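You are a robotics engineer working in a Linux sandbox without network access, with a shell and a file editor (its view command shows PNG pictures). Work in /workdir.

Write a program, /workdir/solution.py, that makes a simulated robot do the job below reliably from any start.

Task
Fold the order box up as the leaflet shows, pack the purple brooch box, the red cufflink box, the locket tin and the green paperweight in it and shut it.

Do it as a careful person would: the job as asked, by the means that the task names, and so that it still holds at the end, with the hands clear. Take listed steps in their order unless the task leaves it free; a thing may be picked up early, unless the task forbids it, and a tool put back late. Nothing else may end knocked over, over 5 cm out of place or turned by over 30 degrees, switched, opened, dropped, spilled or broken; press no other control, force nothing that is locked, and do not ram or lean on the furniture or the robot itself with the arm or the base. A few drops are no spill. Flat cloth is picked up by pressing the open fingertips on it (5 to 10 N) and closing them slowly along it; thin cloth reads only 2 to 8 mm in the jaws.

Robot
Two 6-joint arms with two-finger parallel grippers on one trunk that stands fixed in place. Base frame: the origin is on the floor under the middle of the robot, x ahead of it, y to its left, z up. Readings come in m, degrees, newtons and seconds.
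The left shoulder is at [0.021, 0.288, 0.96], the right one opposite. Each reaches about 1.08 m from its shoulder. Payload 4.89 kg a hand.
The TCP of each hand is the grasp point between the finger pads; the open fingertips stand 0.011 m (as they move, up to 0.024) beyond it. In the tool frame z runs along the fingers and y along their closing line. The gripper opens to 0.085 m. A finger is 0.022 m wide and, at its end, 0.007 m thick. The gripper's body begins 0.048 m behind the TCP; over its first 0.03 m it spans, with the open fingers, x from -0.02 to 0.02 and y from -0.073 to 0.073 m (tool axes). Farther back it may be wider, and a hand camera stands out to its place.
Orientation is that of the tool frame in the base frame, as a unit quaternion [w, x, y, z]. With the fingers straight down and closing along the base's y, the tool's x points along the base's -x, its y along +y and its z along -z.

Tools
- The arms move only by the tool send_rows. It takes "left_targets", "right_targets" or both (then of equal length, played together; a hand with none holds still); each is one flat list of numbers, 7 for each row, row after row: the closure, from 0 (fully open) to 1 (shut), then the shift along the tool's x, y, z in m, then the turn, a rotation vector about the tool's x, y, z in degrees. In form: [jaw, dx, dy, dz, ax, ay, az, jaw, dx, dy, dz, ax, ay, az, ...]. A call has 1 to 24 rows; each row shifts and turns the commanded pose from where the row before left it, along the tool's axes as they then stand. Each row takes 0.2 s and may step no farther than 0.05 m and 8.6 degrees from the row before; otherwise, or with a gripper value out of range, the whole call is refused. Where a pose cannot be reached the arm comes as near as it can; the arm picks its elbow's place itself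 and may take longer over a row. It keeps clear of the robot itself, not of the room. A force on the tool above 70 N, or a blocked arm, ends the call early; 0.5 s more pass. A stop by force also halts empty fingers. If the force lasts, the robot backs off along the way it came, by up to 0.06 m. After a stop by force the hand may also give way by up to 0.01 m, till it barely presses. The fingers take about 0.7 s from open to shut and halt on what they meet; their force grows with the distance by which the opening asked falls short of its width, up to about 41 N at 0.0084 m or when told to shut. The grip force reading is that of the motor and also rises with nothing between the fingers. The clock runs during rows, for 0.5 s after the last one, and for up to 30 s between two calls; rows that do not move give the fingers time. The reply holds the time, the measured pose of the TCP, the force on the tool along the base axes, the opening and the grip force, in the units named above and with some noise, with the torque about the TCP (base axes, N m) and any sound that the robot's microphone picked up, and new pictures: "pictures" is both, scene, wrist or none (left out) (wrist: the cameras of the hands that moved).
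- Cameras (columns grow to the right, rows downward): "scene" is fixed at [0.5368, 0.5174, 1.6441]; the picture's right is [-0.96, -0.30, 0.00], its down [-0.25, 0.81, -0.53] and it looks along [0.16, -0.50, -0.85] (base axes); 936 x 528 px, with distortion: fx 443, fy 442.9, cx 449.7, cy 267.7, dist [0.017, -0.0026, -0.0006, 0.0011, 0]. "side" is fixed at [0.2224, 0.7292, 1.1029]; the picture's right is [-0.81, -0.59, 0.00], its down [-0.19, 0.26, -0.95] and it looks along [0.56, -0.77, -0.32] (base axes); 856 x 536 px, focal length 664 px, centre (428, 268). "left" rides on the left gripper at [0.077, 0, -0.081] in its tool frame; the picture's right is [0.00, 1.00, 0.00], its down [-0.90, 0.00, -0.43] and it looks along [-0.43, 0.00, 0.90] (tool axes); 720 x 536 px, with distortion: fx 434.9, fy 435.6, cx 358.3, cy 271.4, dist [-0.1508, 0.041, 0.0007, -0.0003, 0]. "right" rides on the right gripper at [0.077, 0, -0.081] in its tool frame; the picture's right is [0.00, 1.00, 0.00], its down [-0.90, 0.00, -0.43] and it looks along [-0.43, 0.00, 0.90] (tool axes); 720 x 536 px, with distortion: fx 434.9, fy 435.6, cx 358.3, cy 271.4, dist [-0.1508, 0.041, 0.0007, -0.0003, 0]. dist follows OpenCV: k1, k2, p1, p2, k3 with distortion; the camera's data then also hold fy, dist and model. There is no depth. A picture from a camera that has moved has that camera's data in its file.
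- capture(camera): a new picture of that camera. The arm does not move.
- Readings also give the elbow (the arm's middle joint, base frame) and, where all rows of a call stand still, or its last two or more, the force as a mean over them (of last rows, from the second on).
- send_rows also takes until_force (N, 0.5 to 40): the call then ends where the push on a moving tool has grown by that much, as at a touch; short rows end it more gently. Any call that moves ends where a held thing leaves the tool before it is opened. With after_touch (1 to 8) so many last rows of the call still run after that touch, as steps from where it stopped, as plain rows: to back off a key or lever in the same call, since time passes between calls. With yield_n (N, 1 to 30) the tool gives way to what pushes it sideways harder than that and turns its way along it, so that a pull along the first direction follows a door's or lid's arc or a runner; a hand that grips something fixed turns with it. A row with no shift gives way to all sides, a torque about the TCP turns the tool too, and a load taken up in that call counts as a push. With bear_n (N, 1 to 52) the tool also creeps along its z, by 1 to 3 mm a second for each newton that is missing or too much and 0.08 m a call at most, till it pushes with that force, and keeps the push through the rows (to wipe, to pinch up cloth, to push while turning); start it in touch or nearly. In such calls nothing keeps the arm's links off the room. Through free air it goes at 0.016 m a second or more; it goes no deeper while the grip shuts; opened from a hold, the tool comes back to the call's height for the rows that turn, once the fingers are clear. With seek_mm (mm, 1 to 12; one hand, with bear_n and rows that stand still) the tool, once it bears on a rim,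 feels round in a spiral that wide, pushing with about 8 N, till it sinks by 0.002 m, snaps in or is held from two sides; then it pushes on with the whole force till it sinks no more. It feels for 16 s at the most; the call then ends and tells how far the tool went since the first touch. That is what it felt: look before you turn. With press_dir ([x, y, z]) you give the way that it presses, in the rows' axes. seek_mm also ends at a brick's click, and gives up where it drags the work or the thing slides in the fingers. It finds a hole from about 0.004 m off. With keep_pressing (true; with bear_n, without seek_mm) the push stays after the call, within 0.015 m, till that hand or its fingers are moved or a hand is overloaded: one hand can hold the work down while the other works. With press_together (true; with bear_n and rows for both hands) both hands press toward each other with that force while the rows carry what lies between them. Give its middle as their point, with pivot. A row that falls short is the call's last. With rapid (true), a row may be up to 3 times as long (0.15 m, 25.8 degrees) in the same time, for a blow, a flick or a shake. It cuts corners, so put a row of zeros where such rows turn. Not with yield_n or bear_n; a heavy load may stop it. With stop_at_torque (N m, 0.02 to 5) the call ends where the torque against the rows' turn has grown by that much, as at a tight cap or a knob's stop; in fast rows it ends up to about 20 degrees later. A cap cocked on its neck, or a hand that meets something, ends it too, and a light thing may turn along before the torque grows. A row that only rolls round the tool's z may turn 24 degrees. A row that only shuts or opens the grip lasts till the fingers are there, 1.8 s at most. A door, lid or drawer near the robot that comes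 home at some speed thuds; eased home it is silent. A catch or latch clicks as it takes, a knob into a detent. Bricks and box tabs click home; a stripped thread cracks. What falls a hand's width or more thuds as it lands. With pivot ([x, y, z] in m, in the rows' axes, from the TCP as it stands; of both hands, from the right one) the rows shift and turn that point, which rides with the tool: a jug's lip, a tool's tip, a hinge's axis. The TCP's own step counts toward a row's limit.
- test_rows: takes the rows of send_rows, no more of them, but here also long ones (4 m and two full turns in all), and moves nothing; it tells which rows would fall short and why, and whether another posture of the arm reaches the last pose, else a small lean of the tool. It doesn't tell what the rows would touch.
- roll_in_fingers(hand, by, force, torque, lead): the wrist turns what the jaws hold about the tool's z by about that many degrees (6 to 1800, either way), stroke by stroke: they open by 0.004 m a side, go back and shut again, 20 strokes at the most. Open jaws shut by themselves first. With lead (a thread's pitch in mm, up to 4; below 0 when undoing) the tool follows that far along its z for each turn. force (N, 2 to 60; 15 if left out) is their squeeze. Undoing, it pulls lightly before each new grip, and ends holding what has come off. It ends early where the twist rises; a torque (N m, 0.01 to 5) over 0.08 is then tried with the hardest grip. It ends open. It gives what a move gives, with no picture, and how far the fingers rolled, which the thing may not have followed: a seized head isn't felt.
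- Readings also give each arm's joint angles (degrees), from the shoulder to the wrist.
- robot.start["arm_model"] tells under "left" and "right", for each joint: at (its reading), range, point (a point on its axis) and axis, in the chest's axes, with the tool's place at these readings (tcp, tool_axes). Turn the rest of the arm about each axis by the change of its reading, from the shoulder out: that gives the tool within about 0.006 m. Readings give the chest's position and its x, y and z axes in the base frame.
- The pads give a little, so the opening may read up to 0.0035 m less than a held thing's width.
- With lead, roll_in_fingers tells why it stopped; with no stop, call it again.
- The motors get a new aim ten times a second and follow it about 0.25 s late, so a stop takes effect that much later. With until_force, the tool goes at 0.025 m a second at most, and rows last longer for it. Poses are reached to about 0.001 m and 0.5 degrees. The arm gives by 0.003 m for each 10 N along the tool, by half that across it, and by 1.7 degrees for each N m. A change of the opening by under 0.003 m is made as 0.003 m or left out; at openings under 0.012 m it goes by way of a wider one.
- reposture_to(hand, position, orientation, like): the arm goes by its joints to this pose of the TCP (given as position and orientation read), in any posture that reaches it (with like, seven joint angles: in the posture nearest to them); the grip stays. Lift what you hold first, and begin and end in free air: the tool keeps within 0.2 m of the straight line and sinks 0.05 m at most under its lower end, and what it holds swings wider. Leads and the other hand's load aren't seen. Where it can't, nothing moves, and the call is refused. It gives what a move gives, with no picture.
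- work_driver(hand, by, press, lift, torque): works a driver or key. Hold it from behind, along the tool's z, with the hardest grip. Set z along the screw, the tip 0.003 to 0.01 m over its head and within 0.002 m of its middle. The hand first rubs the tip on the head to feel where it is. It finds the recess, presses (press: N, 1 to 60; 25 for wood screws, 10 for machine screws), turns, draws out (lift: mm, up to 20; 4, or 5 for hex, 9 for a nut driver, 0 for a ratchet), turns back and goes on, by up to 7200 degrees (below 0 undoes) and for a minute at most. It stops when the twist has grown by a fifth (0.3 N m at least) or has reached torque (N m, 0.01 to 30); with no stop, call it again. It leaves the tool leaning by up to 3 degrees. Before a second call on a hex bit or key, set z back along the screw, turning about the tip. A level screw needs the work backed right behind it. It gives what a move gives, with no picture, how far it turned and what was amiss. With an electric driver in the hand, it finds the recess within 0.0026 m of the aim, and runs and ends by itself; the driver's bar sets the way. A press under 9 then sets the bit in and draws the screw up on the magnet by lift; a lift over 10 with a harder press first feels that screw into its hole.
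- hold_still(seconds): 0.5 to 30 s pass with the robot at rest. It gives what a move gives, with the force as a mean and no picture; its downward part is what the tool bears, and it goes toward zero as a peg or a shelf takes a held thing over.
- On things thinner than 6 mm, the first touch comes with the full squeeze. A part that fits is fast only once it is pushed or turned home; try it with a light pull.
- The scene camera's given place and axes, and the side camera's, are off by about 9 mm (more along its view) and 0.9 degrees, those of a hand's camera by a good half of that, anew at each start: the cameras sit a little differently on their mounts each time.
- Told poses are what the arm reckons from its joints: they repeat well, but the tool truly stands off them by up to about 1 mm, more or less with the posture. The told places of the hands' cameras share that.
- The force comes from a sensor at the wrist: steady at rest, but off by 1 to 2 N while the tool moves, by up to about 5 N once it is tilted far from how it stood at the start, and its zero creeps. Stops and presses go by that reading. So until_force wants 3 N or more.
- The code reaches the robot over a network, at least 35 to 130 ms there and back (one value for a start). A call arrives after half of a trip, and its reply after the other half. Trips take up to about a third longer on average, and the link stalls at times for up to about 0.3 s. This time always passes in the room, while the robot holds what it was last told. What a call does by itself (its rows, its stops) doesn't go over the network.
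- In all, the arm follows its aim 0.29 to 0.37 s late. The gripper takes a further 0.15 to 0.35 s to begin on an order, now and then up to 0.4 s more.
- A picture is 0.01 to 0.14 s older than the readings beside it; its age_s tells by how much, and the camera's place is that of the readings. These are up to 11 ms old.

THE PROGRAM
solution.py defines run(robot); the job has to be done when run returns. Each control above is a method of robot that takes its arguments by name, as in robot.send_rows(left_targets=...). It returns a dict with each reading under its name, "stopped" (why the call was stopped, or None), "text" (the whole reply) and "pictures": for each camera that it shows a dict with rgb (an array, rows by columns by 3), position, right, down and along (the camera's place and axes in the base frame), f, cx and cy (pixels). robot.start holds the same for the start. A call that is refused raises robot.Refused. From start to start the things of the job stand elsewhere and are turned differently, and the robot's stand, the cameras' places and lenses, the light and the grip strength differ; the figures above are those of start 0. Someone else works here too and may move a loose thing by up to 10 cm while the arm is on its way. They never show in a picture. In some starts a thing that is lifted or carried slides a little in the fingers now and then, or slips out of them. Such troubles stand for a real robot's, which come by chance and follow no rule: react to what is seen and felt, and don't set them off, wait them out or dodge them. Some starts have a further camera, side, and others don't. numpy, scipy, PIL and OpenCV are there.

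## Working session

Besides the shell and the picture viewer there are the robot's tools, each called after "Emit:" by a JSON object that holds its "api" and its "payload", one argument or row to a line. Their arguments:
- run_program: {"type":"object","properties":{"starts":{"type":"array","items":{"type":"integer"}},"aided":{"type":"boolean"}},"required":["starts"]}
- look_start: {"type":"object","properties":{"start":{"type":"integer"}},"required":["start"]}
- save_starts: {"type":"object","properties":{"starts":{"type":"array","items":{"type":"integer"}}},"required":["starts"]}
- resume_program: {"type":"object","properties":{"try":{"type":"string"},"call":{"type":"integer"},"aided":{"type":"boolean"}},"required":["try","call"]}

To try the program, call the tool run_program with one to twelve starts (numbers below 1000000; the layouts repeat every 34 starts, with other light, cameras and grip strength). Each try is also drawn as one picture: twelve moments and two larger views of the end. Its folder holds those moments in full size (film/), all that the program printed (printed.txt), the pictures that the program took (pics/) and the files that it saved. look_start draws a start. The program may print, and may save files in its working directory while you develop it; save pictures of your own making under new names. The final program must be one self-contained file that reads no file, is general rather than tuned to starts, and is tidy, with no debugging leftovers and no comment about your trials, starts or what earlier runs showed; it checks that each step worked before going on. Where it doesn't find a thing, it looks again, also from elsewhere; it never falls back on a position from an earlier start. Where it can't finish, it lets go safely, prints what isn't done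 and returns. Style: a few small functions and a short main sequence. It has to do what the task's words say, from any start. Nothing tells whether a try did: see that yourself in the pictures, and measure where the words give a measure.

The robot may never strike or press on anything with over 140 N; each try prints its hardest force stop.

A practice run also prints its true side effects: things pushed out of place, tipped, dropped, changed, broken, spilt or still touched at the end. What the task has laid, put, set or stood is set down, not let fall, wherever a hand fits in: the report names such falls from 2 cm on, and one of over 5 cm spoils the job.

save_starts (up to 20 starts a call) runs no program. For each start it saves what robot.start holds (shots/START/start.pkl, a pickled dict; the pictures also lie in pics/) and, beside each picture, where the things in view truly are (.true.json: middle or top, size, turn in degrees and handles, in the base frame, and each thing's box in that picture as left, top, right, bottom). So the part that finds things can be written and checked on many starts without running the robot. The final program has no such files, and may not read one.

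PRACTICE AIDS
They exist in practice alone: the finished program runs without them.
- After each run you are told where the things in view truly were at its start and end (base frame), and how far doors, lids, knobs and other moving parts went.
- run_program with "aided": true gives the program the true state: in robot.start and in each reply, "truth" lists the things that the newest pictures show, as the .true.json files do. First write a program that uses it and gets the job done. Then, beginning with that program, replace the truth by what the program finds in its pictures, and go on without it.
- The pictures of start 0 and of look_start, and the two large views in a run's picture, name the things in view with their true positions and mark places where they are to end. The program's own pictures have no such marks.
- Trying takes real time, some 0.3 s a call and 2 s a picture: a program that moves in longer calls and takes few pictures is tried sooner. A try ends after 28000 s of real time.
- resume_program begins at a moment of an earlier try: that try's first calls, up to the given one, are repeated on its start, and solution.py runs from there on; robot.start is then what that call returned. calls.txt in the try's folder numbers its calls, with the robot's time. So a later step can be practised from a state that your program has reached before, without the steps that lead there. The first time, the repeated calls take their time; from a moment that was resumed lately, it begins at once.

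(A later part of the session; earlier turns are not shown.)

Emit:
{"api": "run_program", "payload": {
  "starts": [35,36,41,43,45,47,49,51,52,56,57,62],
  "aided": true
}}

```text
start 35: the program ran to its end; ended at 35 s after 28 calls; force stops 0; side effects: none; picture: runs/032_start35/film.png
truly, at the start (base frame, m): order box middle [0.755, 0.154, 0.741], turned -21.0 degrees; purple brooch box middle [0.745, -0.241, 0.762], turned 113.0 degrees; order box inside top [0.755, 0.155, 0.743], turned -21.0 degrees; red cufflink box middle [0.801, -0.127, 0.762], turned 103.0 degrees; locket tin middle [0.716, -0.156, 0.761], turned 109.0 degrees; green paperweight middle [0.83, -0.212, 0.762], turned 109.0 degrees; order box left front ear middle [0.604, 0.091, 0.741], turned to -0.0 degrees (shut 90.0, open 0.0); order box left side middle [0.643, 0.196, 0.741], turned to 0.0 degrees (shut 90.0, open 0.0); order box front wall middle [0.715, 0.05, 0.741], turned to -0.0 degrees (shut 90.0, open 0.0); brown project board middle [0.773, -0.184, 0.746], turned 109.0 degrees; order box wall top middle [0.705, 0.024, 0.741], turned to -0.0 degrees (shut 90.0, open 0.0); order box inner wall middle [0.696, -0.002, 0.741], turned to -0.0 degrees (shut 90.0, open 0.0); order box left back ear middle [0.683, 0.299, 0.741], turned to 0.0 degrees (shut 90.0, open 0.0); order box back wall middle [0.794, 0.258, 0.741], turned to -0.0 degrees (shut 90.0, open 0.0); order box right front ear middle [0.826, 0.006, 0.741], turned to -0.0 degrees (shut 90.0, open 0.0); order box right side middle [0.866, 0.111, 0.741], turned to 0.0 degrees (shut 90.0, open 0.0)
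truly, at the end (base frame, m): order box middle [0.755, 0.154, 0.741], turned -21.0 degrees; purple brooch box middle [0.745, -0.241, 0.762], turned 113.0 degrees; order box inside top [0.755, 0.155, 0.743], turned -21.0 degrees; red cufflink box middle [0.801, -0.127, 0.762], turned 103.0 degrees; locket tin middle [0.716, -0.156, 0.761], turned 109.0 degrees; green paperweight middle [0.83, -0.212, 0.762], turned 109.0 degrees; brown project board middle [0.773, -0.184, 0.746], turned 109.0 degrees; order box right front ear middle [0.826, 0.006, 0.741], turned to -0.0 degrees (shut 90.0, open 0.0); order box inner wall middle [0.696, -0.002, 0.741], turned to -0.0 degrees (shut 90.0, open 0.0); order box wall top middle [0.705, 0.024, 0.741], turned to -0.0 degrees (shut 90.0, open 0.0); order box front wall middle [0.715, 0.05, 0.741], turned to -0.0 degrees (shut 90.0, open 0.0); order box right side middle [0.866, 0.111, 0.741], turned to 0.0 degrees (shut 90.0, open 0.0); order box left lid wing middle [0.731, 0.399, 0.741], turned to 0.0 degrees (shut 90.0, open 0.0); box leaflet middle [1.109, 0.048, 0.873], turned -91.0 degrees; order box left back ear middle [0.683, 0.299, 0.741], turned to 0.0 degrees (shut 90.0, open 0.0); order box left front ear middle [0.604, 0.091, 0.741], turned to -0.0 degrees (shut 90.0, open 0.0)
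truly, parts that move: order box left front ear turns from 90 (shut) to 0 (open) degrees: -0 at the start, -0 to -0 on the way, -0 at the end; order box left side turns from 90 (shut) to 0 (open) degrees: 0 at the start, 0 to 0 on the way, 0 at the end; order box front wall turns from 90 (shut) to 0 (open) degrees: -0 at the start, -0 to -0 on the way, -0 at the end; order box wall top turns from 90 (shut) to 0 (open) degrees: -0 at the start, -0 to -0 on the way, -0 at the end; order box inner wall turns from 90 (shut) to 0 (open) degrees: -0 at the start, -0 to -0 on the way, -0 at the end; order box left back ear turns from 90 (shut) to 0 (open) degrees: 0 at the start, 0 to 0 on the way, 0 at the end; order box back wall turns from 90 (shut) to 0 (open) degrees: -0 at the start, -0 to -0 on the way, -0 at the end; order box right front ear turns from 90 (shut) to 0 (open) degrees: -0 at the start, -0 to -0 on the way, -0 at the end

start 36: the program crashed; ended at 18 s after 13 calls; force stops 0; side effects: none; picture: runs/032_start36/film.png
truly, at the start (base frame, m): order box middle [0.798, 0.184, 0.741], turned 36.0 degrees; purple brooch box middle [0.911, -0.249, 0.762], turned 162.0 degrees; order box inside top [0.797, 0.185, 0.743], turned 36.0 degrees; red cufflink box middle [0.861, -0.131, 0.762], turned 152.0 degrees; locket tin middle [0.827, -0.215, 0.761], turned 158.0 degrees; green paperweight middle [0.945, -0.165, 0.762], turned 158.0 degrees; order box left lid wing middle [0.58, 0.297, 0.741], turned to 0.0 degrees (shut 90.0, open 0.0); order box left back ear middle [0.637, 0.203, 0.741], turned to 0.0 degrees (shut 90.0, open 0.0); order box lid middle [0.67, 0.359, 0.741], turned to -0.0 degrees (shut 90.0, open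 0.0); order box back wall middle [0.733, 0.273, 0.741], turned to -0.0 degrees (shut 90.0, open 0.0); order box lid flap middle [0.61, 0.441, 0.741], turned to 0.0 degrees (shut 90.0, open 0.0); order box left side middle [0.702, 0.113, 0.741], turned to 0.0 degrees (shut 90.0, open 0.0); order box right lid wing middle [0.756, 0.426, 0.741], turned to 0.0 degrees (shut 90.0, open 0.0); order box right back ear middle [0.829, 0.343, 0.741], turned to 0.0 degrees (shut 90.0, open 0.0); order box right side middle [0.895, 0.254, 0.741], turned to 0.0 degrees (shut 90.0, open 0.0); order box left front ear middle [0.769, 0.023, 0.741], turned to -0.0 degrees (shut 90.0, open 0.0)
truly, at the end (base frame, m): order box middle [0.798, 0.184, 0.741], turned 36.0 degrees; purple brooch box middle [0.911, -0.249, 0.762], turned 162.0 degrees; order box inside top [0.797, 0.185, 0.743], turned 36.0 degrees; red cufflink box middle [0.861, -0.131, 0.762], turned 152.0 degrees; locket tin middle [0.827, -0.215, 0.761], turned 158.0 degrees; green paperweight middle [0.945, -0.165, 0.762], turned 158.0 degrees; order box left front ear middle [0.769, 0.023, 0.741], turned to -0.0 degrees (shut 90.0, open 0.0); order box front wall middle [0.864, 0.094, 0.741], turned to -0.0 degrees (shut 90.0, open 0.0); order box wall top middle [0.881, 0.071, 0.741], turned to -0.0 degrees (shut 90.0, open 0.0); order box lid flap middle [0.61, 0.441, 0.741], turned to 0.0 degrees (shut 90.0, open 0.0); order box inner wall middle [0.897, 0.049, 0.741], turned to -0.0 degrees (shut 90.0, open 0.0); order box left side middle [0.702, 0.113, 0.741], turned to 0.0 degrees (shut 90.0, open 0.0); order box right front ear middle [0.961, 0.163, 0.741], turned to -0.0 degrees (shut 90.0, open 0.0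); order box lid middle [0.67, 0.359, 0.741], turned to -0.0 degrees (shut 90.0, open 0.0); order box right lid wing middle [0.756, 0.426, 0.741], turned to 0.0 degrees (shut 90.0, open 0.0); order box left lid wing middle [0.58, 0.297, 0.741], turned to 0.0 degrees (shut 90.0, open 0.0)
truly, parts that move: order box left lid wing turns from 90 (shut) to 0 (open) degrees: 0 at the start, 0 to 0 on the way, 0 at the end; order box left back ear turns from 90 (shut) to 0 (open) degrees: 0 at the start, 0 to 0 on the way, 0 at the end; order box lid turns from 90 (shut) to 0 (open) degrees: -0 at the start, -0 to -0 on the way, -0 at the end; order box back wall turns from 90 (shut) to 0 (open) degrees: -0 at the start, -0 to -0 on the way, -0 at the end; order box lid flap turns from 90 (shut) to 0 (open) degrees: 0 at the start, 0 to 0 on the way, 0 at the end; order box left side turns from 90 (shut) to 0 (open) degrees: 0 at the start, 0 to 0 on the way, 0 at the end; order box right lid wing turns from 90 (shut) to 0 (open) degrees: 0 at the start, 0 to 0 on the way, 0 at the end; order box right back ear turns from 90 (shut) to 0 (open) degrees: 0 at the start, 0 to 0 on the way, 0 at the end
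Traceback (most recent call last):
  File "solution.py", line 227, in run
    rig.move(right=[viewpoint(F(0,-40),BASE.tool(90,10),400,85)]); rig.picture('right')
    ~~~~~~~~^^^^^^^^^^^^^^^^^^^^^^^^^^^^^^^^^^^^^^^^^^^^^^^^^^^^^
  File "solution.py", line 207, in move
    try: return _move(self,left,right,**kw)
                ~~~~~^^^^^^^^^^^^^^^^^^^^^^
  File "solution.py", line 161, in move
    raise Trouble(stop)
<run_path>.Trouble: a pose is out of reach

start 41: the program ran to its end; ended at 35 s after 28 calls; force stops 0; side effects: none; picture: runs/032_start41/film.png
truly, at the start (base frame, m): order box middle [0.777, 0.195, 0.741], turned 22.0 degrees; purple brooch box middle [0.926, -0.122, 0.762], turned -82.0 degrees; order box inside top [0.777, 0.196, 0.743], turned 22.0 degrees; red cufflink box middle [0.843, -0.219, 0.762], turned -92.0 degrees; locket tin middle [0.933, -0.212, 0.761], turned -86.0 degrees; green paperweight middle [0.836, -0.129, 0.762], turned -86.0 degrees; order box left back ear middle [0.625, 0.251, 0.741], turned to 0.0 degrees (shut 90.0, open 0.0); order box left side middle [0.667, 0.149, 0.741], turned to 0.0 degrees (shut 90.0, open 0.0); order box left lid wing middle [0.593, 0.357, 0.741], turned to 0.0 degrees (shut 90.0, open 0.0); order box left front ear middle [0.71, 0.045, 0.741], turned to -0.0 degrees (shut 90.0, open 0.0); order box back wall middle [0.735, 0.297, 0.741], turned to -0.0 degrees (shut 90.0, open 0.0); order box lid middle [0.695, 0.395, 0.741], turned to -0.0 degrees (shut 90.0, open 0.0); order box front wall middle [0.82, 0.092, 0.741], turned to -0.0 degrees (shut 90.0, open 0.0); brown project board middle [0.884, -0.171, 0.746], turned -86.0 degrees; order box wall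 top middle [0.831, 0.066, 0.741], turned to -0.0 degrees (shut 90.0, open 0.0)
truly, at the end (base frame, m): order box middle [0.777, 0.195, 0.741], turned 22.0 degrees; purple brooch box middle [0.926, -0.122, 0.762], turned -82.0 degrees; order box inside top [0.777, 0.196, 0.743], turned 22.0 degrees; red cufflink box middle [0.843, -0.219, 0.762], turned -92.0 degrees; locket tin middle [0.933, -0.212, 0.761], turned -86.0 degrees; green paperweight middle [0.836, -0.129, 0.762], turned -86.0 degrees; brown project board middle [0.884, -0.171, 0.746], turned -86.0 degrees; order box inner wall middle [0.841, 0.041, 0.741], turned to -0.0 degrees (shut 90.0, open 0.0); order box wall top middle [0.831, 0.066, 0.741], turned to -0.0 degrees (shut 90.0, open 0.0); order box left front ear middle [0.71, 0.045, 0.741], turned to -0.0 degrees (shut 90.0, open 0.0); order box front wall middle [0.82, 0.092, 0.741], turned to -0.0 degrees (shut 90.0, open 0.0); order box lid flap middle [0.656, 0.489, 0.741], turned to 0.0 degrees (shut 90.0, open 0.0); order box right front ear middle [0.93, 0.136, 0.741], turned to -0.0 degrees (shut 90.0, open 0.0); order box left lid wing middle [0.593, 0.357, 0.741], turned to 0.0 degrees (shut 90.0, open 0.0); box leaflet middle [1.153, -0.012, 0.873], turned -106.0 degrees; order box lid middle [0.695, 0.395, 0.741], turned to -0.0 degrees (shut 90.0, open 0.0)
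truly, parts that move: order box left back ear turns from 90 (shut) to 0 (open) degrees: 0 at the start, 0 to 0 on the way, 0 at the end; order box left side turns from 90 (shut) to 0 (open) degrees: 0 at the start, 0 to 0 on the way, 0 at the end; order box left lid wing turns from 90 (shut) to 0 (open) degrees: 0 at the start, 0 to 0 on the way, 0 at the end; order box left front ear turns from 90 (shut) to 0 (open) degrees: -0 at the start, -0 to -0 on the way, -0 at the end; order box back wall turns from 90 (shut) to 0 (open) degrees: -0 at the start, -0 to -0 on the way, -0 at the end; order box lid turns from 90 (shut) to 0 (open) degrees: -0 at the start, -0 to -0 on the way, -0 at the end; order box front wall turns from 90 (shut) to 0 (open) degrees: -0 at the start, -0 to -0 on the way, -0 at the end; order box wall top turns from 90 (shut) to 0 (open) degrees: -0 at the start, -0 to -0 on the way, -0 at the end

start 43: the program ran to its end; ended at 38 s after 28 calls; force stops 0; side effects: none; picture: runs/032_start43/film.png
truly, at the start (base frame, m): order box middle [0.791, 0.186, 0.741], turned -35.0 degrees; purple brooch box middle [0.642, -0.212, 0.762], turned 99.0 degrees; order box inside top [0.792, 0.188, 0.743], turned -35.0 degrees; red cufflink box middle [0.724, -0.115, 0.762], turned 89.0 degrees; locket tin middle [0.635, -0.123, 0.761], turned 95.0 degrees; green paperweight middle [0.732, -0.205, 0.762], turned 95.0 degrees; order box left side middle [0.694, 0.255, 0.741], turned to 0.0 degrees (shut 90.0, open 0.0); order box left front ear middle [0.629, 0.164, 0.741], turned to -0.0 degrees (shut 90.0, open 0.0); order box left back ear middle [0.758, 0.346, 0.741], turned to 0.0 degrees (shut 90.0, open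 0.0); brown project board middle [0.683, -0.164, 0.746], turned 95.0 degrees; order box front wall middle [0.727, 0.096, 0.741], turned to -0.0 degrees (shut 90.0, open 0.0); order box wall top middle [0.711, 0.073, 0.741], turned to -0.0 degrees (shut 90.0, open 0.0); order box back wall middle [0.856, 0.277, 0.741], turned to -0.0 degrees (shut 90.0, open 0.0); order box inner wall middle [0.695, 0.051, 0.741], turned to -0.0 degrees (shut 90.0, open 0.0); order box left lid wing middle [0.83, 0.429, 0.741], turned to 0.0 degrees (shut 90.0, open 0.0); order box right side middle [0.889, 0.117, 0.741], turned to 0.0 degrees (shut 90.0, open 0.0)
truly, at the end (base frame, m): order box middle [0.791, 0.186, 0.741], turned -35.0 degrees; purple brooch box middle [0.642, -0.212, 0.762], turned 99.0 degrees; order box inside top [0.792, 0.188, 0.743], turned -35.0 degrees; red cufflink box middle [0.724, -0.115, 0.762], turned 89.0 degrees; locket tin middle [0.635, -0.123, 0.761], turned 95.0 degrees; green paperweight middle [0.732, -0.205, 0.762], turned 95.0 degrees; brown project board middle [0.683, -0.164, 0.746], turned 95.0 degrees; order box right front ear middle [0.823, 0.026, 0.741], turned to -0.0 degrees (shut 90.0, open 0.0); order box inner wall middle [0.695, 0.051, 0.741], turned to -0.0 degrees (shut 90.0, open 0.0); order box wall top middle [0.711, 0.073, 0.741], turned to -0.0 degrees (shut 90.0, open 0.0); order box front wall middle [0.727, 0.096, 0.741], turned to -0.0 degrees (shut 90.0, open 0.0); order box right side middle [0.889, 0.117, 0.741], turned to 0.0 degrees (shut 90.0, open 0.0); order box left back ear middle [0.758, 0.346, 0.741], turned to 0.0 degrees (shut 90.0, open 0.0); box leaflet middle [1.095, -0.051, 0.873], turned -79.0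 degrees; order box left front ear middle [0.629, 0.164, 0.741], turned to -0.0 degrees (shut 90.0, open 0.0); order box left lid wing middle [0.83, 0.429, 0.741], turned to 0.0 degrees (shut 90.0, open 0.0)
truly, parts that move: order box left side turns from 90 (shut) to 0 (open) degrees: 0 at the start, 0 to 0 on the way, 0 at the end; order box left front ear turns from 90 (shut) to 0 (open) degrees: -0 at the start, -0 to -0 on the way, -0 at the end; order box left back ear turns from 90 (shut) to 0 (open) degrees: 0 at the start, 0 to 0 on the way, 0 at the end; order box front wall turns from 90 (shut) to 0 (open) degrees: -0 at the start, -0 to -0 on the way, -0 at the end; order box wall top turns from 90 (shut) to 0 (open) degrees: -0 at the start, -0 to -0 on the way, -0 at the end; order box back wall turns from 90 (shut) to 0 (open) degrees: -0 at the start, -0 to -0 on the way, -0 at the end; order box inner wall turns from 90 (shut) to 0 (open) degrees: -0 at the start, -0 to -0 on the way, -0 at the end; order box left lid wing turns from 90 (shut) to 0 (open) degrees: 0 at the start, 0 to 0 on the way, 0 at the end

start 45: the program ran to its end; ended at 36 s after 28 calls; force stops 0; side effects: none; picture: runs/032_start45/film.png
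truly, at the start (base frame, m): order box middle [0.754, 0.038, 0.741], turned -7.0 degrees; purple brooch box middle [0.681, -0.35, 0.762], turned 50.0 degrees; order box inside top [0.754, 0.04, 0.743], turned -7.0 degrees; red cufflink box middle [0.808, -0.348, 0.762], turned 40.0 degrees; locket tin middle [0.743, -0.285, 0.761], turned 46.0 degrees; green paperweight middle [0.745, -0.412, 0.762], turned 46.0 degrees; order box left side middle [0.635, 0.052, 0.741], turned to 0.0 degrees (shut 90.0, open 0.0); order box left back ear middle [0.649, 0.162, 0.741], turned to 0.0 degrees (shut 90.0, open 0.0); order box left front ear middle [0.622, -0.059, 0.741], turned to -0.0 degrees (shut 90.0, open 0.0); brown project board middle [0.744, -0.349, 0.746], turned 46.0 degrees; order box left lid wing middle [0.672, 0.27, 0.741], turned to 0.0 degrees (shut 90.0, open 0.0); order box back wall middle [0.767, 0.149, 0.741], turned to -0.0 degrees (shut 90.0, open 0.0); order box front wall middle [0.741, -0.072, 0.741], turned to -0.0 degrees (shut 90.0, open 0.0); order box lid middle [0.779, 0.254, 0.741], turned to 0.0 degrees (shut 90.0, open 0.0); order box wall top middle [0.737, -0.1, 0.741], turned to -0.0 degrees (shut 90.0, open 0.0); order box inner wall middle [0.734, -0.127, 0.741], turned to -0.0 degrees (shut 90.0, open 0.0)
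truly, at the end (base frame, m): order box middle [0.754, 0.038, 0.741], turned -7.0 degrees; purple brooch box middle [0.681, -0.35, 0.762], turned 50.0 degrees; order box inside top [0.754, 0.04, 0.743], turned -7.0 degrees; red cufflink box middle [0.808, -0.348, 0.762], turned 40.0 degrees; locket tin middle [0.743, -0.285, 0.761], turned 46.0 degrees; green paperweight middle [0.745, -0.412, 0.762], turned 46.0 degrees; brown project board middle [0.744, -0.349, 0.746], turned 46.0 degrees; order box inner wall middle [0.734, -0.127, 0.741], turned to -0.0 degrees (shut 90.0, open 0.0); order box wall top middle [0.737, -0.1, 0.741], turned to -0.0 degrees (shut 90.0, open 0.0); order box front wall middle [0.741, -0.072, 0.741], turned to -0.0 degrees (shut 90.0, open 0.0); order box right front ear middle [0.859, -0.087, 0.741], turned to -0.0 degrees (shut 90.0, open 0.0); order box left lid wing middle [0.672, 0.27, 0.741], turned to 0.0 degrees (shut 90.0, open 0.0); order box left front ear middle [0.622, -0.059, 0.741], turned to -0.0 degrees (shut 90.0, open 0.0); order box lid flap middle [0.791, 0.355, 0.741], turned to 0.0 degrees (shut 90.0, open 0.0); order box lid middle [0.779, 0.254, 0.741], turned to 0.0 degrees (shut 90.0, open 0.0); box leaflet middle [1.074, -0.102, 0.873], turned -82.0 degrees
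truly, parts that move: order box left side turns from 90 (shut) to 0 (open) degrees: 0 at the start, 0 to 0 on the way, 0 at the end; order box left back ear turns from 90 (shut) to 0 (open) degrees: 0 at the start, 0 to 0 on the way, 0 at the end; order box left front ear turns from 90 (shut) to 0 (open) degrees: -0 at the start, -0 to -0 on the way, -0 at the end; order box left lid wing turns from 90 (shut) to 0 (open) degrees: 0 at the start, 0 to 0 on the way, 0 at the end; order box back wall turns from 90 (shut) to 0 (open) degrees: -0 at the start, -0 to -0 on the way, -0 at the end; order box front wall turns from 90 (shut) to 0 (open) degrees: -0 at the start, -0 to -0 on the way, -0 at the end; order box lid turns from 90 (shut) to 0 (open) degrees: 0 at the start, 0 to 0 on the way, 0 at the end; order box wall top turns from 90 (shut) to 0 (open) degrees: -0 at the start, -0 to -0 on the way, -0 at the end

start 47: the program ran to its end; ended at 34 s after 28 calls; force stops 0; side effects: none; picture: runs/032_start47/film.png
truly, at the start (base frame, m): order box middle [0.786, 0.167, 0.741], turned 3.0 degrees; purple brooch box middle [0.824, -0.217, 0.762], turned 116.0 degrees; order box inside top [0.786, 0.169, 0.743], turned 3.0 degrees; red cufflink box middle [0.875, -0.101, 0.762], turned 106.0 degrees; locket tin middle [0.791, -0.134, 0.761], turned 112.0 degrees; green paperweight middle [0.908, -0.184, 0.762], turned 112.0 degrees; order box left back ear middle [0.662, 0.272, 0.741], turned to 0.0 degrees (shut 90.0, open 0.0); order box left side middle [0.667, 0.162, 0.741], turned to 0.0 degrees (shut 90.0, open 0.0); order box left lid wing middle [0.668, 0.383, 0.741], turned to 0.0 degrees (shut 90.0, open 0.0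); order box left front ear middle [0.672, 0.049, 0.741], turned to -0.0 degrees (shut 90.0, open 0.0); order box back wall middle [0.781, 0.278, 0.741], turned to -0.0 degrees (shut 90.0, open 0.0); order box lid middle [0.777, 0.384, 0.741], turned to 0.0 degrees (shut 90.0, open 0.0); order box front wall middle [0.791, 0.056, 0.741], turned to -0.0 degrees (shut 90.0, open 0.0); order box wall top middle [0.792, 0.028, 0.741], turned to -0.0 degrees (shut 90.0, open 0.0); order box inner wall middle [0.793, 0.001, 0.741], turned to -0.0 degrees (shut 90.0, open 0.0); order box lid flap middle [0.772, 0.486, 0.741], turned to 0.0 degrees (shut 90.0, open 0.0)
truly, at the end (base frame, m): order box middle [0.786, 0.167, 0.741], turned 3.0 degrees; purple brooch box middle [0.824, -0.217, 0.762], turned 116.0 degrees; order box inside top [0.786, 0.169, 0.743], turned 3.0 degrees; red cufflink box middle [0.875, -0.101, 0.762], turned 106.0 degrees; locket tin middle [0.791, -0.134, 0.761], turned 112.0 degrees; green paperweight middle [0.908, -0.184, 0.762], turned 112.0 degrees; brown project board middle [0.849, -0.159, 0.746], turned 112.0 degrees; order box inner wall middle [0.793, 0.001, 0.741], turned to -0.0 degrees (shut 90.0, open 0.0); order box wall top middle [0.792, 0.028, 0.741], turned to -0.0 degrees (shut 90.0, open 0.0); order box right front ear middle [0.91, 0.06, 0.741], turned to -0.0 degrees (shut 90.0, open 0.0); order box front wall middle [0.791, 0.056, 0.741], turned to -0.0 degrees (shut 90.0, open 0.0); order box left lid wing middle [0.668, 0.383, 0.741], turned to 0.0 degrees (shut 90.0, open 0.0); box leaflet middle [1.157, 0.048, 0.873], turned -82.0 degrees; order box left front ear middle [0.672, 0.049, 0.741], turned to -0.0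 degrees (shut 90.0, open 0.0); order box lid flap middle [0.772, 0.486, 0.741], turned to 0.0 degrees (shut 90.0, open 0.0); order box right side middle [0.905, 0.172, 0.741], turned to 0.0 degrees (shut 90.0, open 0.0)
truly, parts that move: order box left back ear turns from 90 (shut) to 0 (open) degrees: 0 at the start, 0 to 0 on the way, 0 at the end; order box left side turns from 90 (shut) to 0 (open) degrees: 0 at the start, 0 to 0 on the way, 0 at the end; order box left lid wing turns from 90 (shut) to 0 (open) degrees: 0 at the start, 0 to 0 on the way, 0 at the end; order box left front ear turns from 90 (shut) to 0 (open) degrees: -0 at the start, -0 to -0 on the way, -0 at the end; order box back wall turns from 90 (shut) to 0 (open) degrees: -0 at the start, -0 to -0 on the way, -0 at the end; order box lid turns from 90 (shut) to 0 (open) degrees: 0 at the start, 0 to 0 on the way, 0 at the end; order box front wall turns from 90 (shut) to 0 (open) degrees: -0 at the start, -0 to -0 on the way, -0 at the end; order box wall top turns from 90 (shut) to 0 (open) degrees: -0 at the start, -0 to -0 on the way, -0 at the end

start 49: the program ran to its end; ended at 34 s after 28 calls; force stops 0; side effects: none; picture: runs/032_start49/film.png
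truly, at the start (base frame, m): order box middle [0.803, 0.111, 0.741], turned -15.0 degrees; purple brooch box middle [0.789, -0.282, 0.762], turned 105.0 degrees; order box inside top [0.803, 0.112, 0.743], turned -15.0 degrees; red cufflink box middle [0.861, -0.177, 0.762], turned 95.0 degrees; locket tin middle [0.773, -0.194, 0.761], turned 101.0 degrees; green paperweight middle [0.878, -0.266, 0.762], turned 101.0 degrees; order box left side middle [0.688, 0.141, 0.741], turned to 0.0 degrees (shut 90.0, open 0.0); order box left front ear middle [0.659, 0.032, 0.741], turned to -0.0 degrees (shut 90.0, open 0.0); order box left back ear middle [0.716, 0.248, 0.741], turned to 0.0 degrees (shut 90.0, open 0.0); order box front wall middle [0.775, 0.003, 0.741], turned to -0.0 degrees (shut 90.0, open 0.0); brown project board middle [0.825, -0.23, 0.746], turned 101.0 degrees; order box wall top middle [0.767, -0.024, 0.741], turned to -0.0 degrees (shut 90.0, open 0.0); order box inner wall middle [0.76, -0.05, 0.741], turned to -0.0 degrees (shut 90.0, open 0.0); order box back wall middle [0.831, 0.218, 0.741], turned to -0.0 degrees (shut 90.0, open 0.0); order box left lid wing middle [0.754, 0.352, 0.741], turned to 0.0 degrees (shut 90.0, open 0.0)
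truly, at the end (base frame, m): order box middle [0.803, 0.111, 0.741], turned -15.0 degrees; purple brooch box middle [0.789, -0.282, 0.762], turned 105.0 degrees; order box inside top [0.803, 0.112, 0.743], turned -15.0 degrees; red cufflink box middle [0.861, -0.177, 0.762], turned 95.0 degrees; locket tin middle [0.773, -0.194, 0.761], turned 101.0 degrees; green paperweight middle [0.878, -0.266, 0.762], turned 101.0 degrees; brown project board middle [0.825, -0.23, 0.746], turned 101.0 degrees; box leaflet middle [1.06, -0.155, 0.873], turned -88.0 degrees; order box right front ear middle [0.889, -0.028, 0.741], turned to -0.0 degrees (shut 90.0, open 0.0); order box inner wall middle [0.76, -0.05, 0.741], turned to -0.0 degrees (shut 90.0, open 0.0); order box wall top middle [0.767, -0.024, 0.741], turned to -0.0 degrees (shut 90.0, open 0.0); order box front wall middle [0.775, 0.003, 0.741], turned to -0.0 degrees (shut 90.0, open 0.0); order box right side middle [0.918, 0.08, 0.741], turned to 0.0 degrees (shut 90.0, open 0.0); order box left lid wing middle [0.754, 0.352, 0.741], turned to 0.0 degrees (shut 90.0, open 0.0); order box left front ear middle [0.659, 0.032, 0.741], turned to -0.0 degrees (shut 90.0, open 0.0); order box left back ear middle [0.716, 0.248, 0.741], turned to 0.0 degrees (shut 90.0, open 0.0)
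truly, parts that move: order box left side turns from 90 (shut) to 0 (open) degrees: 0 at the start, 0 to 0 on the way, 0 at the end; order box left front ear turns from 90 (shut) to 0 (open) degrees: -0 at the start, -0 to -0 on the way, -0 at the end; order box left back ear turns from 90 (shut) to 0 (open) degrees: 0 at the start, 0 to 0 on the way, 0 at the end; order box front wall turns from 90 (shut) to 0 (open) degrees: -0 at the start, -0 to -0 on the way, -0 at the end; order box wall top turns from 90 (shut) to 0 (open) degrees: -0 at the start, -0 to -0 on the way, -0 at the end; order box inner wall turns from 90 (shut) to 0 (open) degrees: -0 at the start, -0 to -0 on the way, -0 at the end; order box back wall turns from 90 (shut) to 0 (open) degrees: -0 at the start, -0 to -0 on the way, -0 at the end; order box left lid wing turns from 90 (shut) to 0 (open) degrees: 0 at the start, 0 to 0 on the way, 0 at the end

start 51: the program crashed; ended at 20 s after 13 calls; force stops 0; side effects: none; picture: runs/032_start51/film.png
truly, at the start (base frame, m): order box middle [0.845, 0.166, 0.741], turned -11.0 degrees; purple brooch box middle [0.811, -0.261, 0.762], turned 38.0 degrees; order box inside top [0.845, 0.168, 0.743], turned -11.0 degrees; red cufflink box middle [0.936, -0.286, 0.762], turned 28.0 degrees; locket tin middle [0.885, -0.211, 0.761], turned 34.0 degrees; green paperweight middle [0.861, -0.336, 0.762], turned 34.0 degrees; order box left front ear middle [0.706, 0.079, 0.741], turned to -0.0 degrees (shut 90.0, open 0.0); order box left side middle [0.728, 0.189, 0.741], turned to 0.0 degrees (shut 90.0, open 0.0); order box front wall middle [0.823, 0.057, 0.741], turned to -0.0 degrees (shut 90.0, open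 0.0); order box wall top middle [0.817, 0.03, 0.741], turned to -0.0 degrees (shut 90.0, open 0.0); order box inner wall middle [0.812, 0.003, 0.741], turned to -0.0 degrees (shut 90.0, open 0.0); order box left back ear middle [0.75, 0.298, 0.741], turned to 0.0 degrees (shut 90.0, open 0.0); brown project board middle [0.873, -0.274, 0.746], turned 34.0 degrees; order box back wall middle [0.866, 0.275, 0.741], turned to -0.0 degrees (shut 90.0, open 0.0)
truly, at the end (base frame, m): order box middle [0.845, 0.166, 0.741], turned -11.0 degrees; purple brooch box middle [0.811, -0.261, 0.762], turned 38.0 degrees; order box inside top [0.845, 0.168, 0.743], turned -11.0 degrees; red cufflink box middle [0.936, -0.286, 0.762], turned 28.0 degrees; locket tin middle [0.885, -0.211, 0.761], turned 34.0 degrees; green paperweight middle [0.861, -0.336, 0.762], turned 34.0 degrees; order box wall top middle [0.817, 0.03, 0.741], turned to -0.0 degrees (shut 90.0, open 0.0); order box inner wall middle [0.812, 0.003, 0.741], turned to -0.0 degrees (shut 90.0, open 0.0); order box front wall middle [0.823, 0.057, 0.741], turned to -0.0 degrees (shut 90.0, open 0.0); order box right front ear middle [0.939, 0.033, 0.741], turned to -0.0 degrees (shut 90.0, open 0.0); order box left front ear middle [0.706, 0.079, 0.741], turned to -0.0 degrees (shut 90.0, open 0.0); order box right side middle [0.961, 0.143, 0.741], turned to 0.0 degrees (shut 90.0, open 0.0); order box left side middle [0.728, 0.189, 0.741], turned to 0.0 degrees (shut 90.0, open 0.0); order box left lid wing middle [0.781, 0.404, 0.741], turned to 0.0 degrees (shut 90.0, open 0.0); box leaflet middle [1.143, -0.078, 0.873], turned -87.0 degrees; order box back wall middle [0.866, 0.275, 0.741], turned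 to -0.0 degrees (shut 90.0, open 0.0)
truly, parts that move: order box left front ear turns from 90 (shut) to 0 (open) degrees: -0 at the start, -0 to -0 on the way, -0 at the end; order box left side turns from 90 (shut) to 0 (open) degrees: 0 at the start, 0 to 0 on the way, 0 at the end; order box front wall turns from 90 (shut) to 0 (open) degrees: -0 at the start, -0 to -0 on the way, -0 at the end; order box wall top turns from 90 (shut) to 0 (open) degrees: -0 at the start, -0 to -0 on the way, -0 at the end; order box inner wall turns from 90 (shut) to 0 (open) degrees: -0 at the start, -0 to -0 on the way, -0 at the end; order box left back ear turns from 90 (shut) to 0 (open) degrees: 0 at the start, 0 to 0 on the way, 0 at the end; order box back wall turns from 90 (shut) to 0 (open) degrees: -0 at the start, -0 to -0 on the way, -0 at the end; order box lid turns from 90 (shut) to 0 (open) degrees: 0 at the start, 0 to 0 on the way, 0 at the end
Traceback (most recent call last):
  File "solution.py", line 227, in run
    rig.move(right=[viewpoint(F(0,-40),BASE.tool(90,10),400,85)]); rig.picture('right')
    ~~~~~~~~^^^^^^^^^^^^^^^^^^^^^^^^^^^^^^^^^^^^^^^^^^^^^^^^^^^^^
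  File "solution.py", line 207, in move
    try: return _move(self,left,right,**kw)
                ~~~~~^^^^^^^^^^^^^^^^^^^^^^
  File "solution.py", line 161, in move
    raise Trouble(stop)
<run_path>.Trouble: a pose is out of reach

start 52: the program crashed; ended at 21 s after 13 calls; force stops 0; side effects: none; picture: runs/032_start52/film.png
truly, at the start (base frame, m): order box middle [0.779, 0.373, 0.741], turned -4.0 degrees; purple brooch box middle [0.745, -0.195, 0.762], turned 113.0 degrees; order box inside top [0.779, 0.375, 0.743], turned -4.0 degrees; red cufflink box middle [0.802, -0.081, 0.762], turned 103.0 degrees; locket tin middle [0.716, -0.11, 0.761], turned 109.0 degrees; green paperweight middle [0.83, -0.166, 0.762], turned 109.0 degrees; order box left front ear middle [0.653, 0.268, 0.741], turned to -0.0 degrees (shut 90.0, open 0.0); brown project board middle [0.773, -0.138, 0.746], turned 109.0 degrees; order box left side middle [0.66, 0.381, 0.741], turned to 0.0 degrees (shut 90.0, open 0.0); order box wall top middle [0.77, 0.234, 0.741], turned to -0.0 degrees (shut 90.0, open 0.0); order box inner wall middle [0.769, 0.207, 0.741], turned to -0.0 degrees (shut 90.0, open 0.0); order box front wall middle [0.772, 0.262, 0.741], turned to -0.0 degrees (shut 90.0, open 0.0); order box left back ear middle [0.667, 0.491, 0.741], turned to 0.0 degrees (shut 90.0, open 0.0)
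truly, at the end (base frame, m): order box middle [0.779, 0.373, 0.741], turned -4.0 degrees; purple brooch box middle [0.745, -0.195, 0.762], turned 113.0 degrees; order box inside top [0.779, 0.375, 0.743], turned -4.0 degrees; red cufflink box middle [0.802, -0.081, 0.762], turned 103.0 degrees; locket tin middle [0.716, -0.11, 0.761], turned 109.0 degrees; green paperweight middle [0.83, -0.166, 0.762], turned 109.0 degrees; order box inner wall middle [0.769, 0.207, 0.741], turned to -0.0 degrees (shut 90.0, open 0.0); order box wall top middle [0.77, 0.234, 0.741], turned to -0.0 degrees (shut 90.0, open 0.0); order box left back ear middle [0.667, 0.491, 0.741], turned to 0.0 degrees (shut 90.0, open 0.0); order box front wall middle [0.772, 0.262, 0.741], turned to -0.0 degrees (shut 90.0, open 0.0); order box left lid wing middle [0.684, 0.6, 0.741], turned to 0.0 degrees (shut 90.0, open 0.0); order box left front ear middle [0.653, 0.268, 0.741], turned to -0.0 degrees (shut 90.0, open 0.0); order box left side middle [0.66, 0.381, 0.741], turned to 0.0 degrees (shut 90.0, open 0.0); order box right front ear middle [0.891, 0.254, 0.741], turned to -0.0 degrees (shut 90.0, open 0.0); order box back wall middle [0.786, 0.484, 0.741], turned to -0.0 degrees (shut 90.0, open 0.0); order box lid middle [0.792, 0.59, 0.741], turned to 0.0 degrees (shut 90.0, open 0.0)
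truly, parts that move: order box left front ear turns from 90 (shut) to 0 (open) degrees: -0 at the start, -0 to -0 on the way, -0 at the end; order box left side turns from 90 (shut) to 0 (open) degrees: 0 at the start, 0 to 0 on the way, 0 at the end; order box wall top turns from 90 (shut) to 0 (open) degrees: -0 at the start, -0 to -0 on the way, -0 at the end; order box inner wall turns from 90 (shut) to 0 (open) degrees: -0 at the start, -0 to -0 on the way, -0 at the end; order box front wall turns from 90 (shut) to 0 (open) degrees: -0 at the start, -0 to -0 on the way, -0 at the end; order box left back ear turns from 90 (shut) to 0 (open) degrees: 0 at the start, 0 to 0 on the way, 0 at the end; order box back wall turns from 90 (shut) to 0 (open) degrees: -0 at the start, -0 to -0 on the way, -0 at the end; order box lid turns from 90 (shut) to 0 (open) degrees: 0 at the start, 0 to 0 on the way, 0 at the end
Traceback (most recent call last):
  File "solution.py", line 227, in run
    rig.move(right=[viewpoint(F(0,-40),BASE.tool(90,10),400,85)]); rig.picture('right')
    ~~~~~~~~^^^^^^^^^^^^^^^^^^^^^^^^^^^^^^^^^^^^^^^^^^^^^^^^^^^^^
  File "solution.py", line 207, in move
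    try: return _move(self,left,right,**kw)
                ~~~~~^^^^^^^^^^^^^^^^^^^^^^
  File "solution.py", line 161, in move
    raise Trouble(stop)
<run_path>.Trouble: a pose is out of reach

start 56: the program crashed; ended at 20 s after 13 calls; force stops 0; side effects: none; picture: runs/032_start56/film.png
truly, at the start (base frame, m): order box middle [0.799, 0.35, 0.741], turned -33.0 degrees; purple brooch box middle [0.773, 0.024, 0.762], turned -2.0 degrees; order box inside top [0.8, 0.352, 0.743], turned -33.0 degrees; red cufflink box middle [0.852, -0.075, 0.762], turned -12.0 degrees; locket tin middle [0.862, 0.014, 0.761], turned -6.0 degrees; green paperweight middle [0.763, -0.065, 0.762], turned -6.0 degrees; order box left side middle [0.699, 0.415, 0.741], turned to 0.0 degrees (shut 90.0, open 0.0); order box left front ear middle [0.638, 0.321, 0.741], turned to -0.0 degrees (shut 90.0, open 0.0); order box left back ear middle [0.759, 0.508, 0.741], turned to 0.0 degrees (shut 90.0, open 0.0); order box front wall middle [0.739, 0.257, 0.741], turned to -0.0 degrees (shut 90.0, open 0.0); order box back wall middle [0.86, 0.444, 0.741], turned to -0.0 degrees (shut 90.0, open 0.0); order box wall top middle [0.724, 0.234, 0.741], turned to -0.0 degrees (shut 90.0, open 0.0); order box left lid wing middle [0.827, 0.595, 0.741], turned to 0.0 degrees (shut 90.0, open 0.0); order box inner wall middle [0.709, 0.211, 0.741], turned to -0.0 degrees (shut 90.0, open 0.0); order box lid middle [0.917, 0.533, 0.741], turned to 0.0 degrees (shut 90.0, open 0.0); order box right side middle [0.899, 0.286, 0.741], turned to 0.0 degrees (shut 90.0, open 0.0)
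truly, at the end (base frame, m): order box middle [0.799, 0.35, 0.741], turned -33.0 degrees; purple brooch box middle [0.773, 0.024, 0.762], turned -2.0 degrees; order box inside top [0.8, 0.352, 0.743], turned -33.0 degrees; red cufflink box middle [0.852, -0.075, 0.762], turned -12.0 degrees; locket tin middle [0.862, 0.014, 0.761], turned -6.0 degrees; green paperweight middle [0.763, -0.065, 0.762], turned -6.0 degrees; order box inner wall middle [0.709, 0.211, 0.741], turned to -0.0 degrees (shut 90.0, open 0.0); order box wall top middle [0.724, 0.234, 0.741], turned to -0.0 degrees (shut 90.0, open 0.0); order box right front ear middle [0.838, 0.191, 0.741], turned to -0.0 degrees (shut 90.0, open 0.0); order box front wall middle [0.739, 0.257, 0.741], turned to -0.0 degrees (shut 90.0, open 0.0); order box left side middle [0.699, 0.415, 0.741], turned to 0.0 degrees (shut 90.0, open 0.0); brown project board middle [0.813, -0.026, 0.746], turned -6.0 degrees; order box left back ear middle [0.759, 0.508, 0.741], turned to 0.0 degrees (shut 90.0, open 0.0); order box right side middle [0.899, 0.286, 0.741], turned to 0.0 degrees (shut 90.0, open 0.0); order box left front ear middle [0.638, 0.321, 0.741], turned to -0.0 degrees (shut 90.0, open 0.0); order box left lid wing middle [0.827, 0.595, 0.741], turned to 0.0 degrees (shut 90.0, open 0.0)
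truly, parts that move: order box left side turns from 90 (shut) to 0 (open) degrees: 0 at the start, 0 to 0 on the way, 0 at the end; order box left front ear turns from 90 (shut) to 0 (open) degrees: -0 at the start, -0 to -0 on the way, -0 at the end; order box left back ear turns from 90 (shut) to 0 (open) degrees: 0 at the start, 0 to 0 on the way, 0 at the end; order box front wall turns from 90 (shut) to 0 (open) degrees: -0 at the start, -0 to -0 on the way, -0 at the end; order box back wall turns from 90 (shut) to 0 (open) degrees: -0 at the start, -0 to -0 on the way, -0 at the end; order box wall top turns from 90 (shut) to 0 (open) degrees: -0 at the start, -0 to -0 on the way, -0 at the end; order box left lid wing turns from 90 (shut) to 0 (open) degrees: 0 at the start, 0 to 0 on the way, 0 at the end; order box inner wall turns from 90 (shut) to 0 (open) degrees: -0 at the start, -0 to -0 on the way, -0 at the end
Traceback (most recent call last):
  File "solution.py", line 227, in run
    rig.move(right=[viewpoint(F(0,-40),BASE.tool(90,10),400,85)]); rig.picture('right')
    ~~~~~~~~^^^^^^^^^^^^^^^^^^^^^^^^^^^^^^^^^^^^^^^^^^^^^^^^^^^^^
  File "solution.py", line 207, in move
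    try: return _move(self,left,right,**kw)
                ~~~~~^^^^^^^^^^^^^^^^^^^^^^
  File "solution.py", line 161, in move
    raise Trouble(stop)
<run_path>.Trouble: a pose is out of reach

start 57: the program crashed; ended at 19 s after 13 calls; force stops 0; side effects: none; picture: runs/032_start57/film.png
truly, at the start (base frame, m): order box middle [0.847, 0.176, 0.741], turned -13.0 degrees; purple brooch box middle [0.853, -0.234, 0.762], turned 11.0 degrees; order box inside top [0.847, 0.178, 0.743], turned -13.0 degrees; red cufflink box middle [0.953, -0.312, 0.762], turned 1.0 degrees; locket tin middle [0.942, -0.223, 0.761], turned 7.0 degrees; green paperweight middle [0.864, -0.323, 0.762], turned 7.0 degrees; order box left front ear middle [0.706, 0.092, 0.741], turned to -0.0 degrees (shut 90.0, open 0.0); order box left side middle [0.731, 0.202, 0.741], turned to 0.0 degrees (shut 90.0, open 0.0); order box front wall middle [0.823, 0.067, 0.741], turned to -0.0 degrees (shut 90.0, open 0.0); order box left back ear middle [0.755, 0.31, 0.741], turned to 0.0 degrees (shut 90.0, open 0.0); order box wall top middle [0.816, 0.04, 0.741], turned to -0.0 degrees (shut 90.0, open 0.0); order box inner wall middle [0.81, 0.013, 0.741], turned to -0.0 degrees (shut 90.0, open 0.0); order box back wall middle [0.871, 0.285, 0.741], turned to -0.0 degrees (shut 90.0, open 0.0); order box left lid wing middle [0.789, 0.415, 0.741], turned to 0.0 degrees (shut 90.0, open 0.0); order box right front ear middle [0.938, 0.04, 0.741], turned to -0.0 degrees (shut 90.0, open 0.0); order box right side middle [0.963, 0.15, 0.741], turned to 0.0 degrees (shut 90.0, open 0.0)
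truly, at the end (base frame, m): order box middle [0.847, 0.176, 0.741], turned -13.0 degrees; purple brooch box middle [0.853, -0.234, 0.762], turned 11.0 degrees; order box inside top [0.847, 0.178, 0.743], turned -13.0 degrees; red cufflink box middle [0.953, -0.312, 0.762], turned 1.0 degrees; locket tin middle [0.942, -0.223, 0.761], turned 7.0 degrees; green paperweight middle [0.864, -0.323, 0.762], turned 7.0 degrees; order box wall top middle [0.816, 0.04, 0.741], turned to -0.0 degrees (shut 90.0, open 0.0); order box inner wall middle [0.81, 0.013, 0.741], turned to -0.0 degrees (shut 90.0, open 0.0); order box front wall middle [0.823, 0.067, 0.741], turned to -0.0 degrees (shut 90.0, open 0.0); order box right front ear middle [0.938, 0.04, 0.741], turned to -0.0 degrees (shut 90.0, open 0.0); order box left front ear middle [0.706, 0.092, 0.741], turned to -0.0 degrees (shut 90.0, open 0.0); order box right side middle [0.963, 0.15, 0.741], turned to 0.0 degrees (shut 90.0, open 0.0); order box left side middle [0.731, 0.202, 0.741], turned to 0.0 degrees (shut 90.0, open 0.0); box leaflet middle [1.144, 0.003, 0.873], turned -83.0 degrees; order box left lid wing middle [0.789, 0.415, 0.741], turned to 0.0 degrees (shut 90.0, open 0.0); order box back wall middle [0.871, 0.285, 0.741], turned to -0.0 degrees (shut 90.0, open 0.0)
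truly, parts that move: order box left front ear turns from 90 (shut) to 0 (open) degrees: -0 at the start, -0 to -0 on the way, -0 at the end; order box left side turns from 90 (shut) to 0 (open) degrees: 0 at the start, 0 to 0 on the way, 0 at the end; order box front wall turns from 90 (shut) to 0 (open) degrees: -0 at the start, -0 to -0 on the way, -0 at the end; order box left back ear turns from 90 (shut) to 0 (open) degrees: 0 at the start, 0 to 0 on the way, 0 at the end; order box wall top turns from 90 (shut) to 0 (open) degrees: -0 at the start, -0 to -0 on the way, -0 at the end; order box inner wall turns from 90 (shut) to 0 (open) degrees: -0 at the start, -0 to -0 on the way, -0 at the end; order box back wall turns from 90 (shut) to 0 (open) degrees: -0 at the start, -0 to -0 on the way, -0 at the end; order box left lid wing turns from 90 (shut) to 0 (open) degrees: 0 at the start, 0 to 0 on the way, 0 at the end
Traceback (most recent call last):
  File "solution.py", line 227, in run
    rig.move(right=[viewpoint(F(0,-40),BASE.tool(90,10),400,85)]); rig.picture('right')
    ~~~~~~~~^^^^^^^^^^^^^^^^^^^^^^^^^^^^^^^^^^^^^^^^^^^^^^^^^^^^^
  File "solution.py", line 207, in move
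    try: return _move(self,left,right,**kw)
                ~~~~~^^^^^^^^^^^^^^^^^^^^^^
  File "solution.py", line 161, in move
    raise Trouble(stop)
<run_path>.Trouble: a pose is out of reach

start 62: the program ran to its end; ended at 33 s after 28 calls; force stops 0; side effects: none; picture: runs/032_start62/film.png
truly, at the start (base frame, m): order box middle [0.754, 0.015, 0.741], turned -23.0 degrees; purple brooch box middle [0.848, -0.267, 0.762], turned -69.0 degrees; order box inside top [0.755, 0.016, 0.743], turned -23.0 degrees; red cufflink box middle [0.789, -0.379, 0.762], turned -79.0 degrees; locket tin middle [0.875, -0.353, 0.761], turned -73.0 degrees; green paperweight middle [0.762, -0.293, 0.762], turned -73.0 degrees; order box left back ear middle [0.687, 0.163, 0.741], turned to 0.0 degrees (shut 90.0, open 0.0); order box left side middle [0.644, 0.061, 0.741], turned to 0.0 degrees (shut 90.0, open 0.0); brown project board middle [0.818, -0.323, 0.746], turned -73.0 degrees; order box back wall middle [0.797, 0.117, 0.741], turned to -0.0 degrees (shut 90.0, open 0.0); order box left lid wing middle [0.739, 0.26, 0.741], turned to 0.0 degrees (shut 90.0, open 0.0); order box left front ear middle [0.6, -0.042, 0.741], turned to -0.0 degrees (shut 90.0, open 0.0); order box lid middle [0.839, 0.215, 0.741], turned to 0.0 degrees (shut 90.0, open 0.0); order box front wall middle [0.71, -0.088, 0.741], turned to -0.0 degrees (shut 90.0, open 0.0); order box inner wall middle [0.689, -0.139, 0.741], turned to -0.0 degrees (shut 90.0, open 0.0); order box wall top middle [0.7, -0.113, 0.741], turned to -0.0 degrees (shut 90.0, open 0.0)
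truly, at the end (base frame, m): order box middle [0.754, 0.015, 0.741], turned -23.0 degrees; purple brooch box middle [0.848, -0.267, 0.762], turned -69.0 degrees; order box inside top [0.755, 0.016, 0.743], turned -23.0 degrees; red cufflink box middle [0.789, -0.379, 0.762], turned -79.0 degrees; locket tin middle [0.875, -0.353, 0.761], turned -73.0 degrees; green paperweight middle [0.762, -0.293, 0.762], turned -73.0 degrees; brown project board middle [0.818, -0.323, 0.746], turned -73.0 degrees; order box right front ear middle [0.82, -0.135, 0.741], turned to -0.0 degrees (shut 90.0, open 0.0); order box inner wall middle [0.689, -0.139, 0.741], turned to -0.0 degrees (shut 90.0, open 0.0); order box wall top middle [0.7, -0.113, 0.741], turned to -0.0 degrees (shut 90.0, open 0.0); order box front wall middle [0.71, -0.088, 0.741], turned to -0.0 degrees (shut 90.0, open 0.0); order box right side middle [0.864, -0.032, 0.741], turned to 0.0 degrees (shut 90.0, open 0.0); order box left front ear middle [0.6, -0.042, 0.741], turned to -0.0 degrees (shut 90.0, open 0.0); box leaflet middle [1.067, -0.164, 0.873], turned -87.0 degrees; order box left side middle [0.644, 0.061, 0.741], turned to 0.0 degrees (shut 90.0, open 0.0); order box right back ear middle [0.907, 0.07, 0.741], turned to 0.0 degrees (shut 90.0, open 0.0)
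truly, parts that move: order box left back ear turns from 90 (shut) to 0 (open) degrees: 0 at the start, 0 to 0 on the way, 0 at the end; order box left side turns from 90 (shut) to 0 (open) degrees: 0 at the start, 0 to 0 on the way, 0 at the end; order box back wall turns from 90 (shut) to 0 (open) degrees: -0 at the start, -0 to -0 on the way, -0 at the end; order box left lid wing turns from 90 (shut) to 0 (open) degrees: 0 at the start, 0 to 0 on the way, 0 at the end; order box left front ear turns from 90 (shut) to 0 (open) degrees: -0 at the start, -0 to -0 on the way, -0 at the end; order box lid turns from 90 (shut) to 0 (open) degrees: 0 at the start, 0 to 0 on the way, 0 at the end; order box front wall turns from 90 (shut) to 0 (open) degrees: -0 at the start, -0 to -0 on the way, -0 at the end; order box inner wall turns from 90 (shut) to 0 (open) degrees: -0 at the start, -0 to -0 on the way, -0 at the end
```

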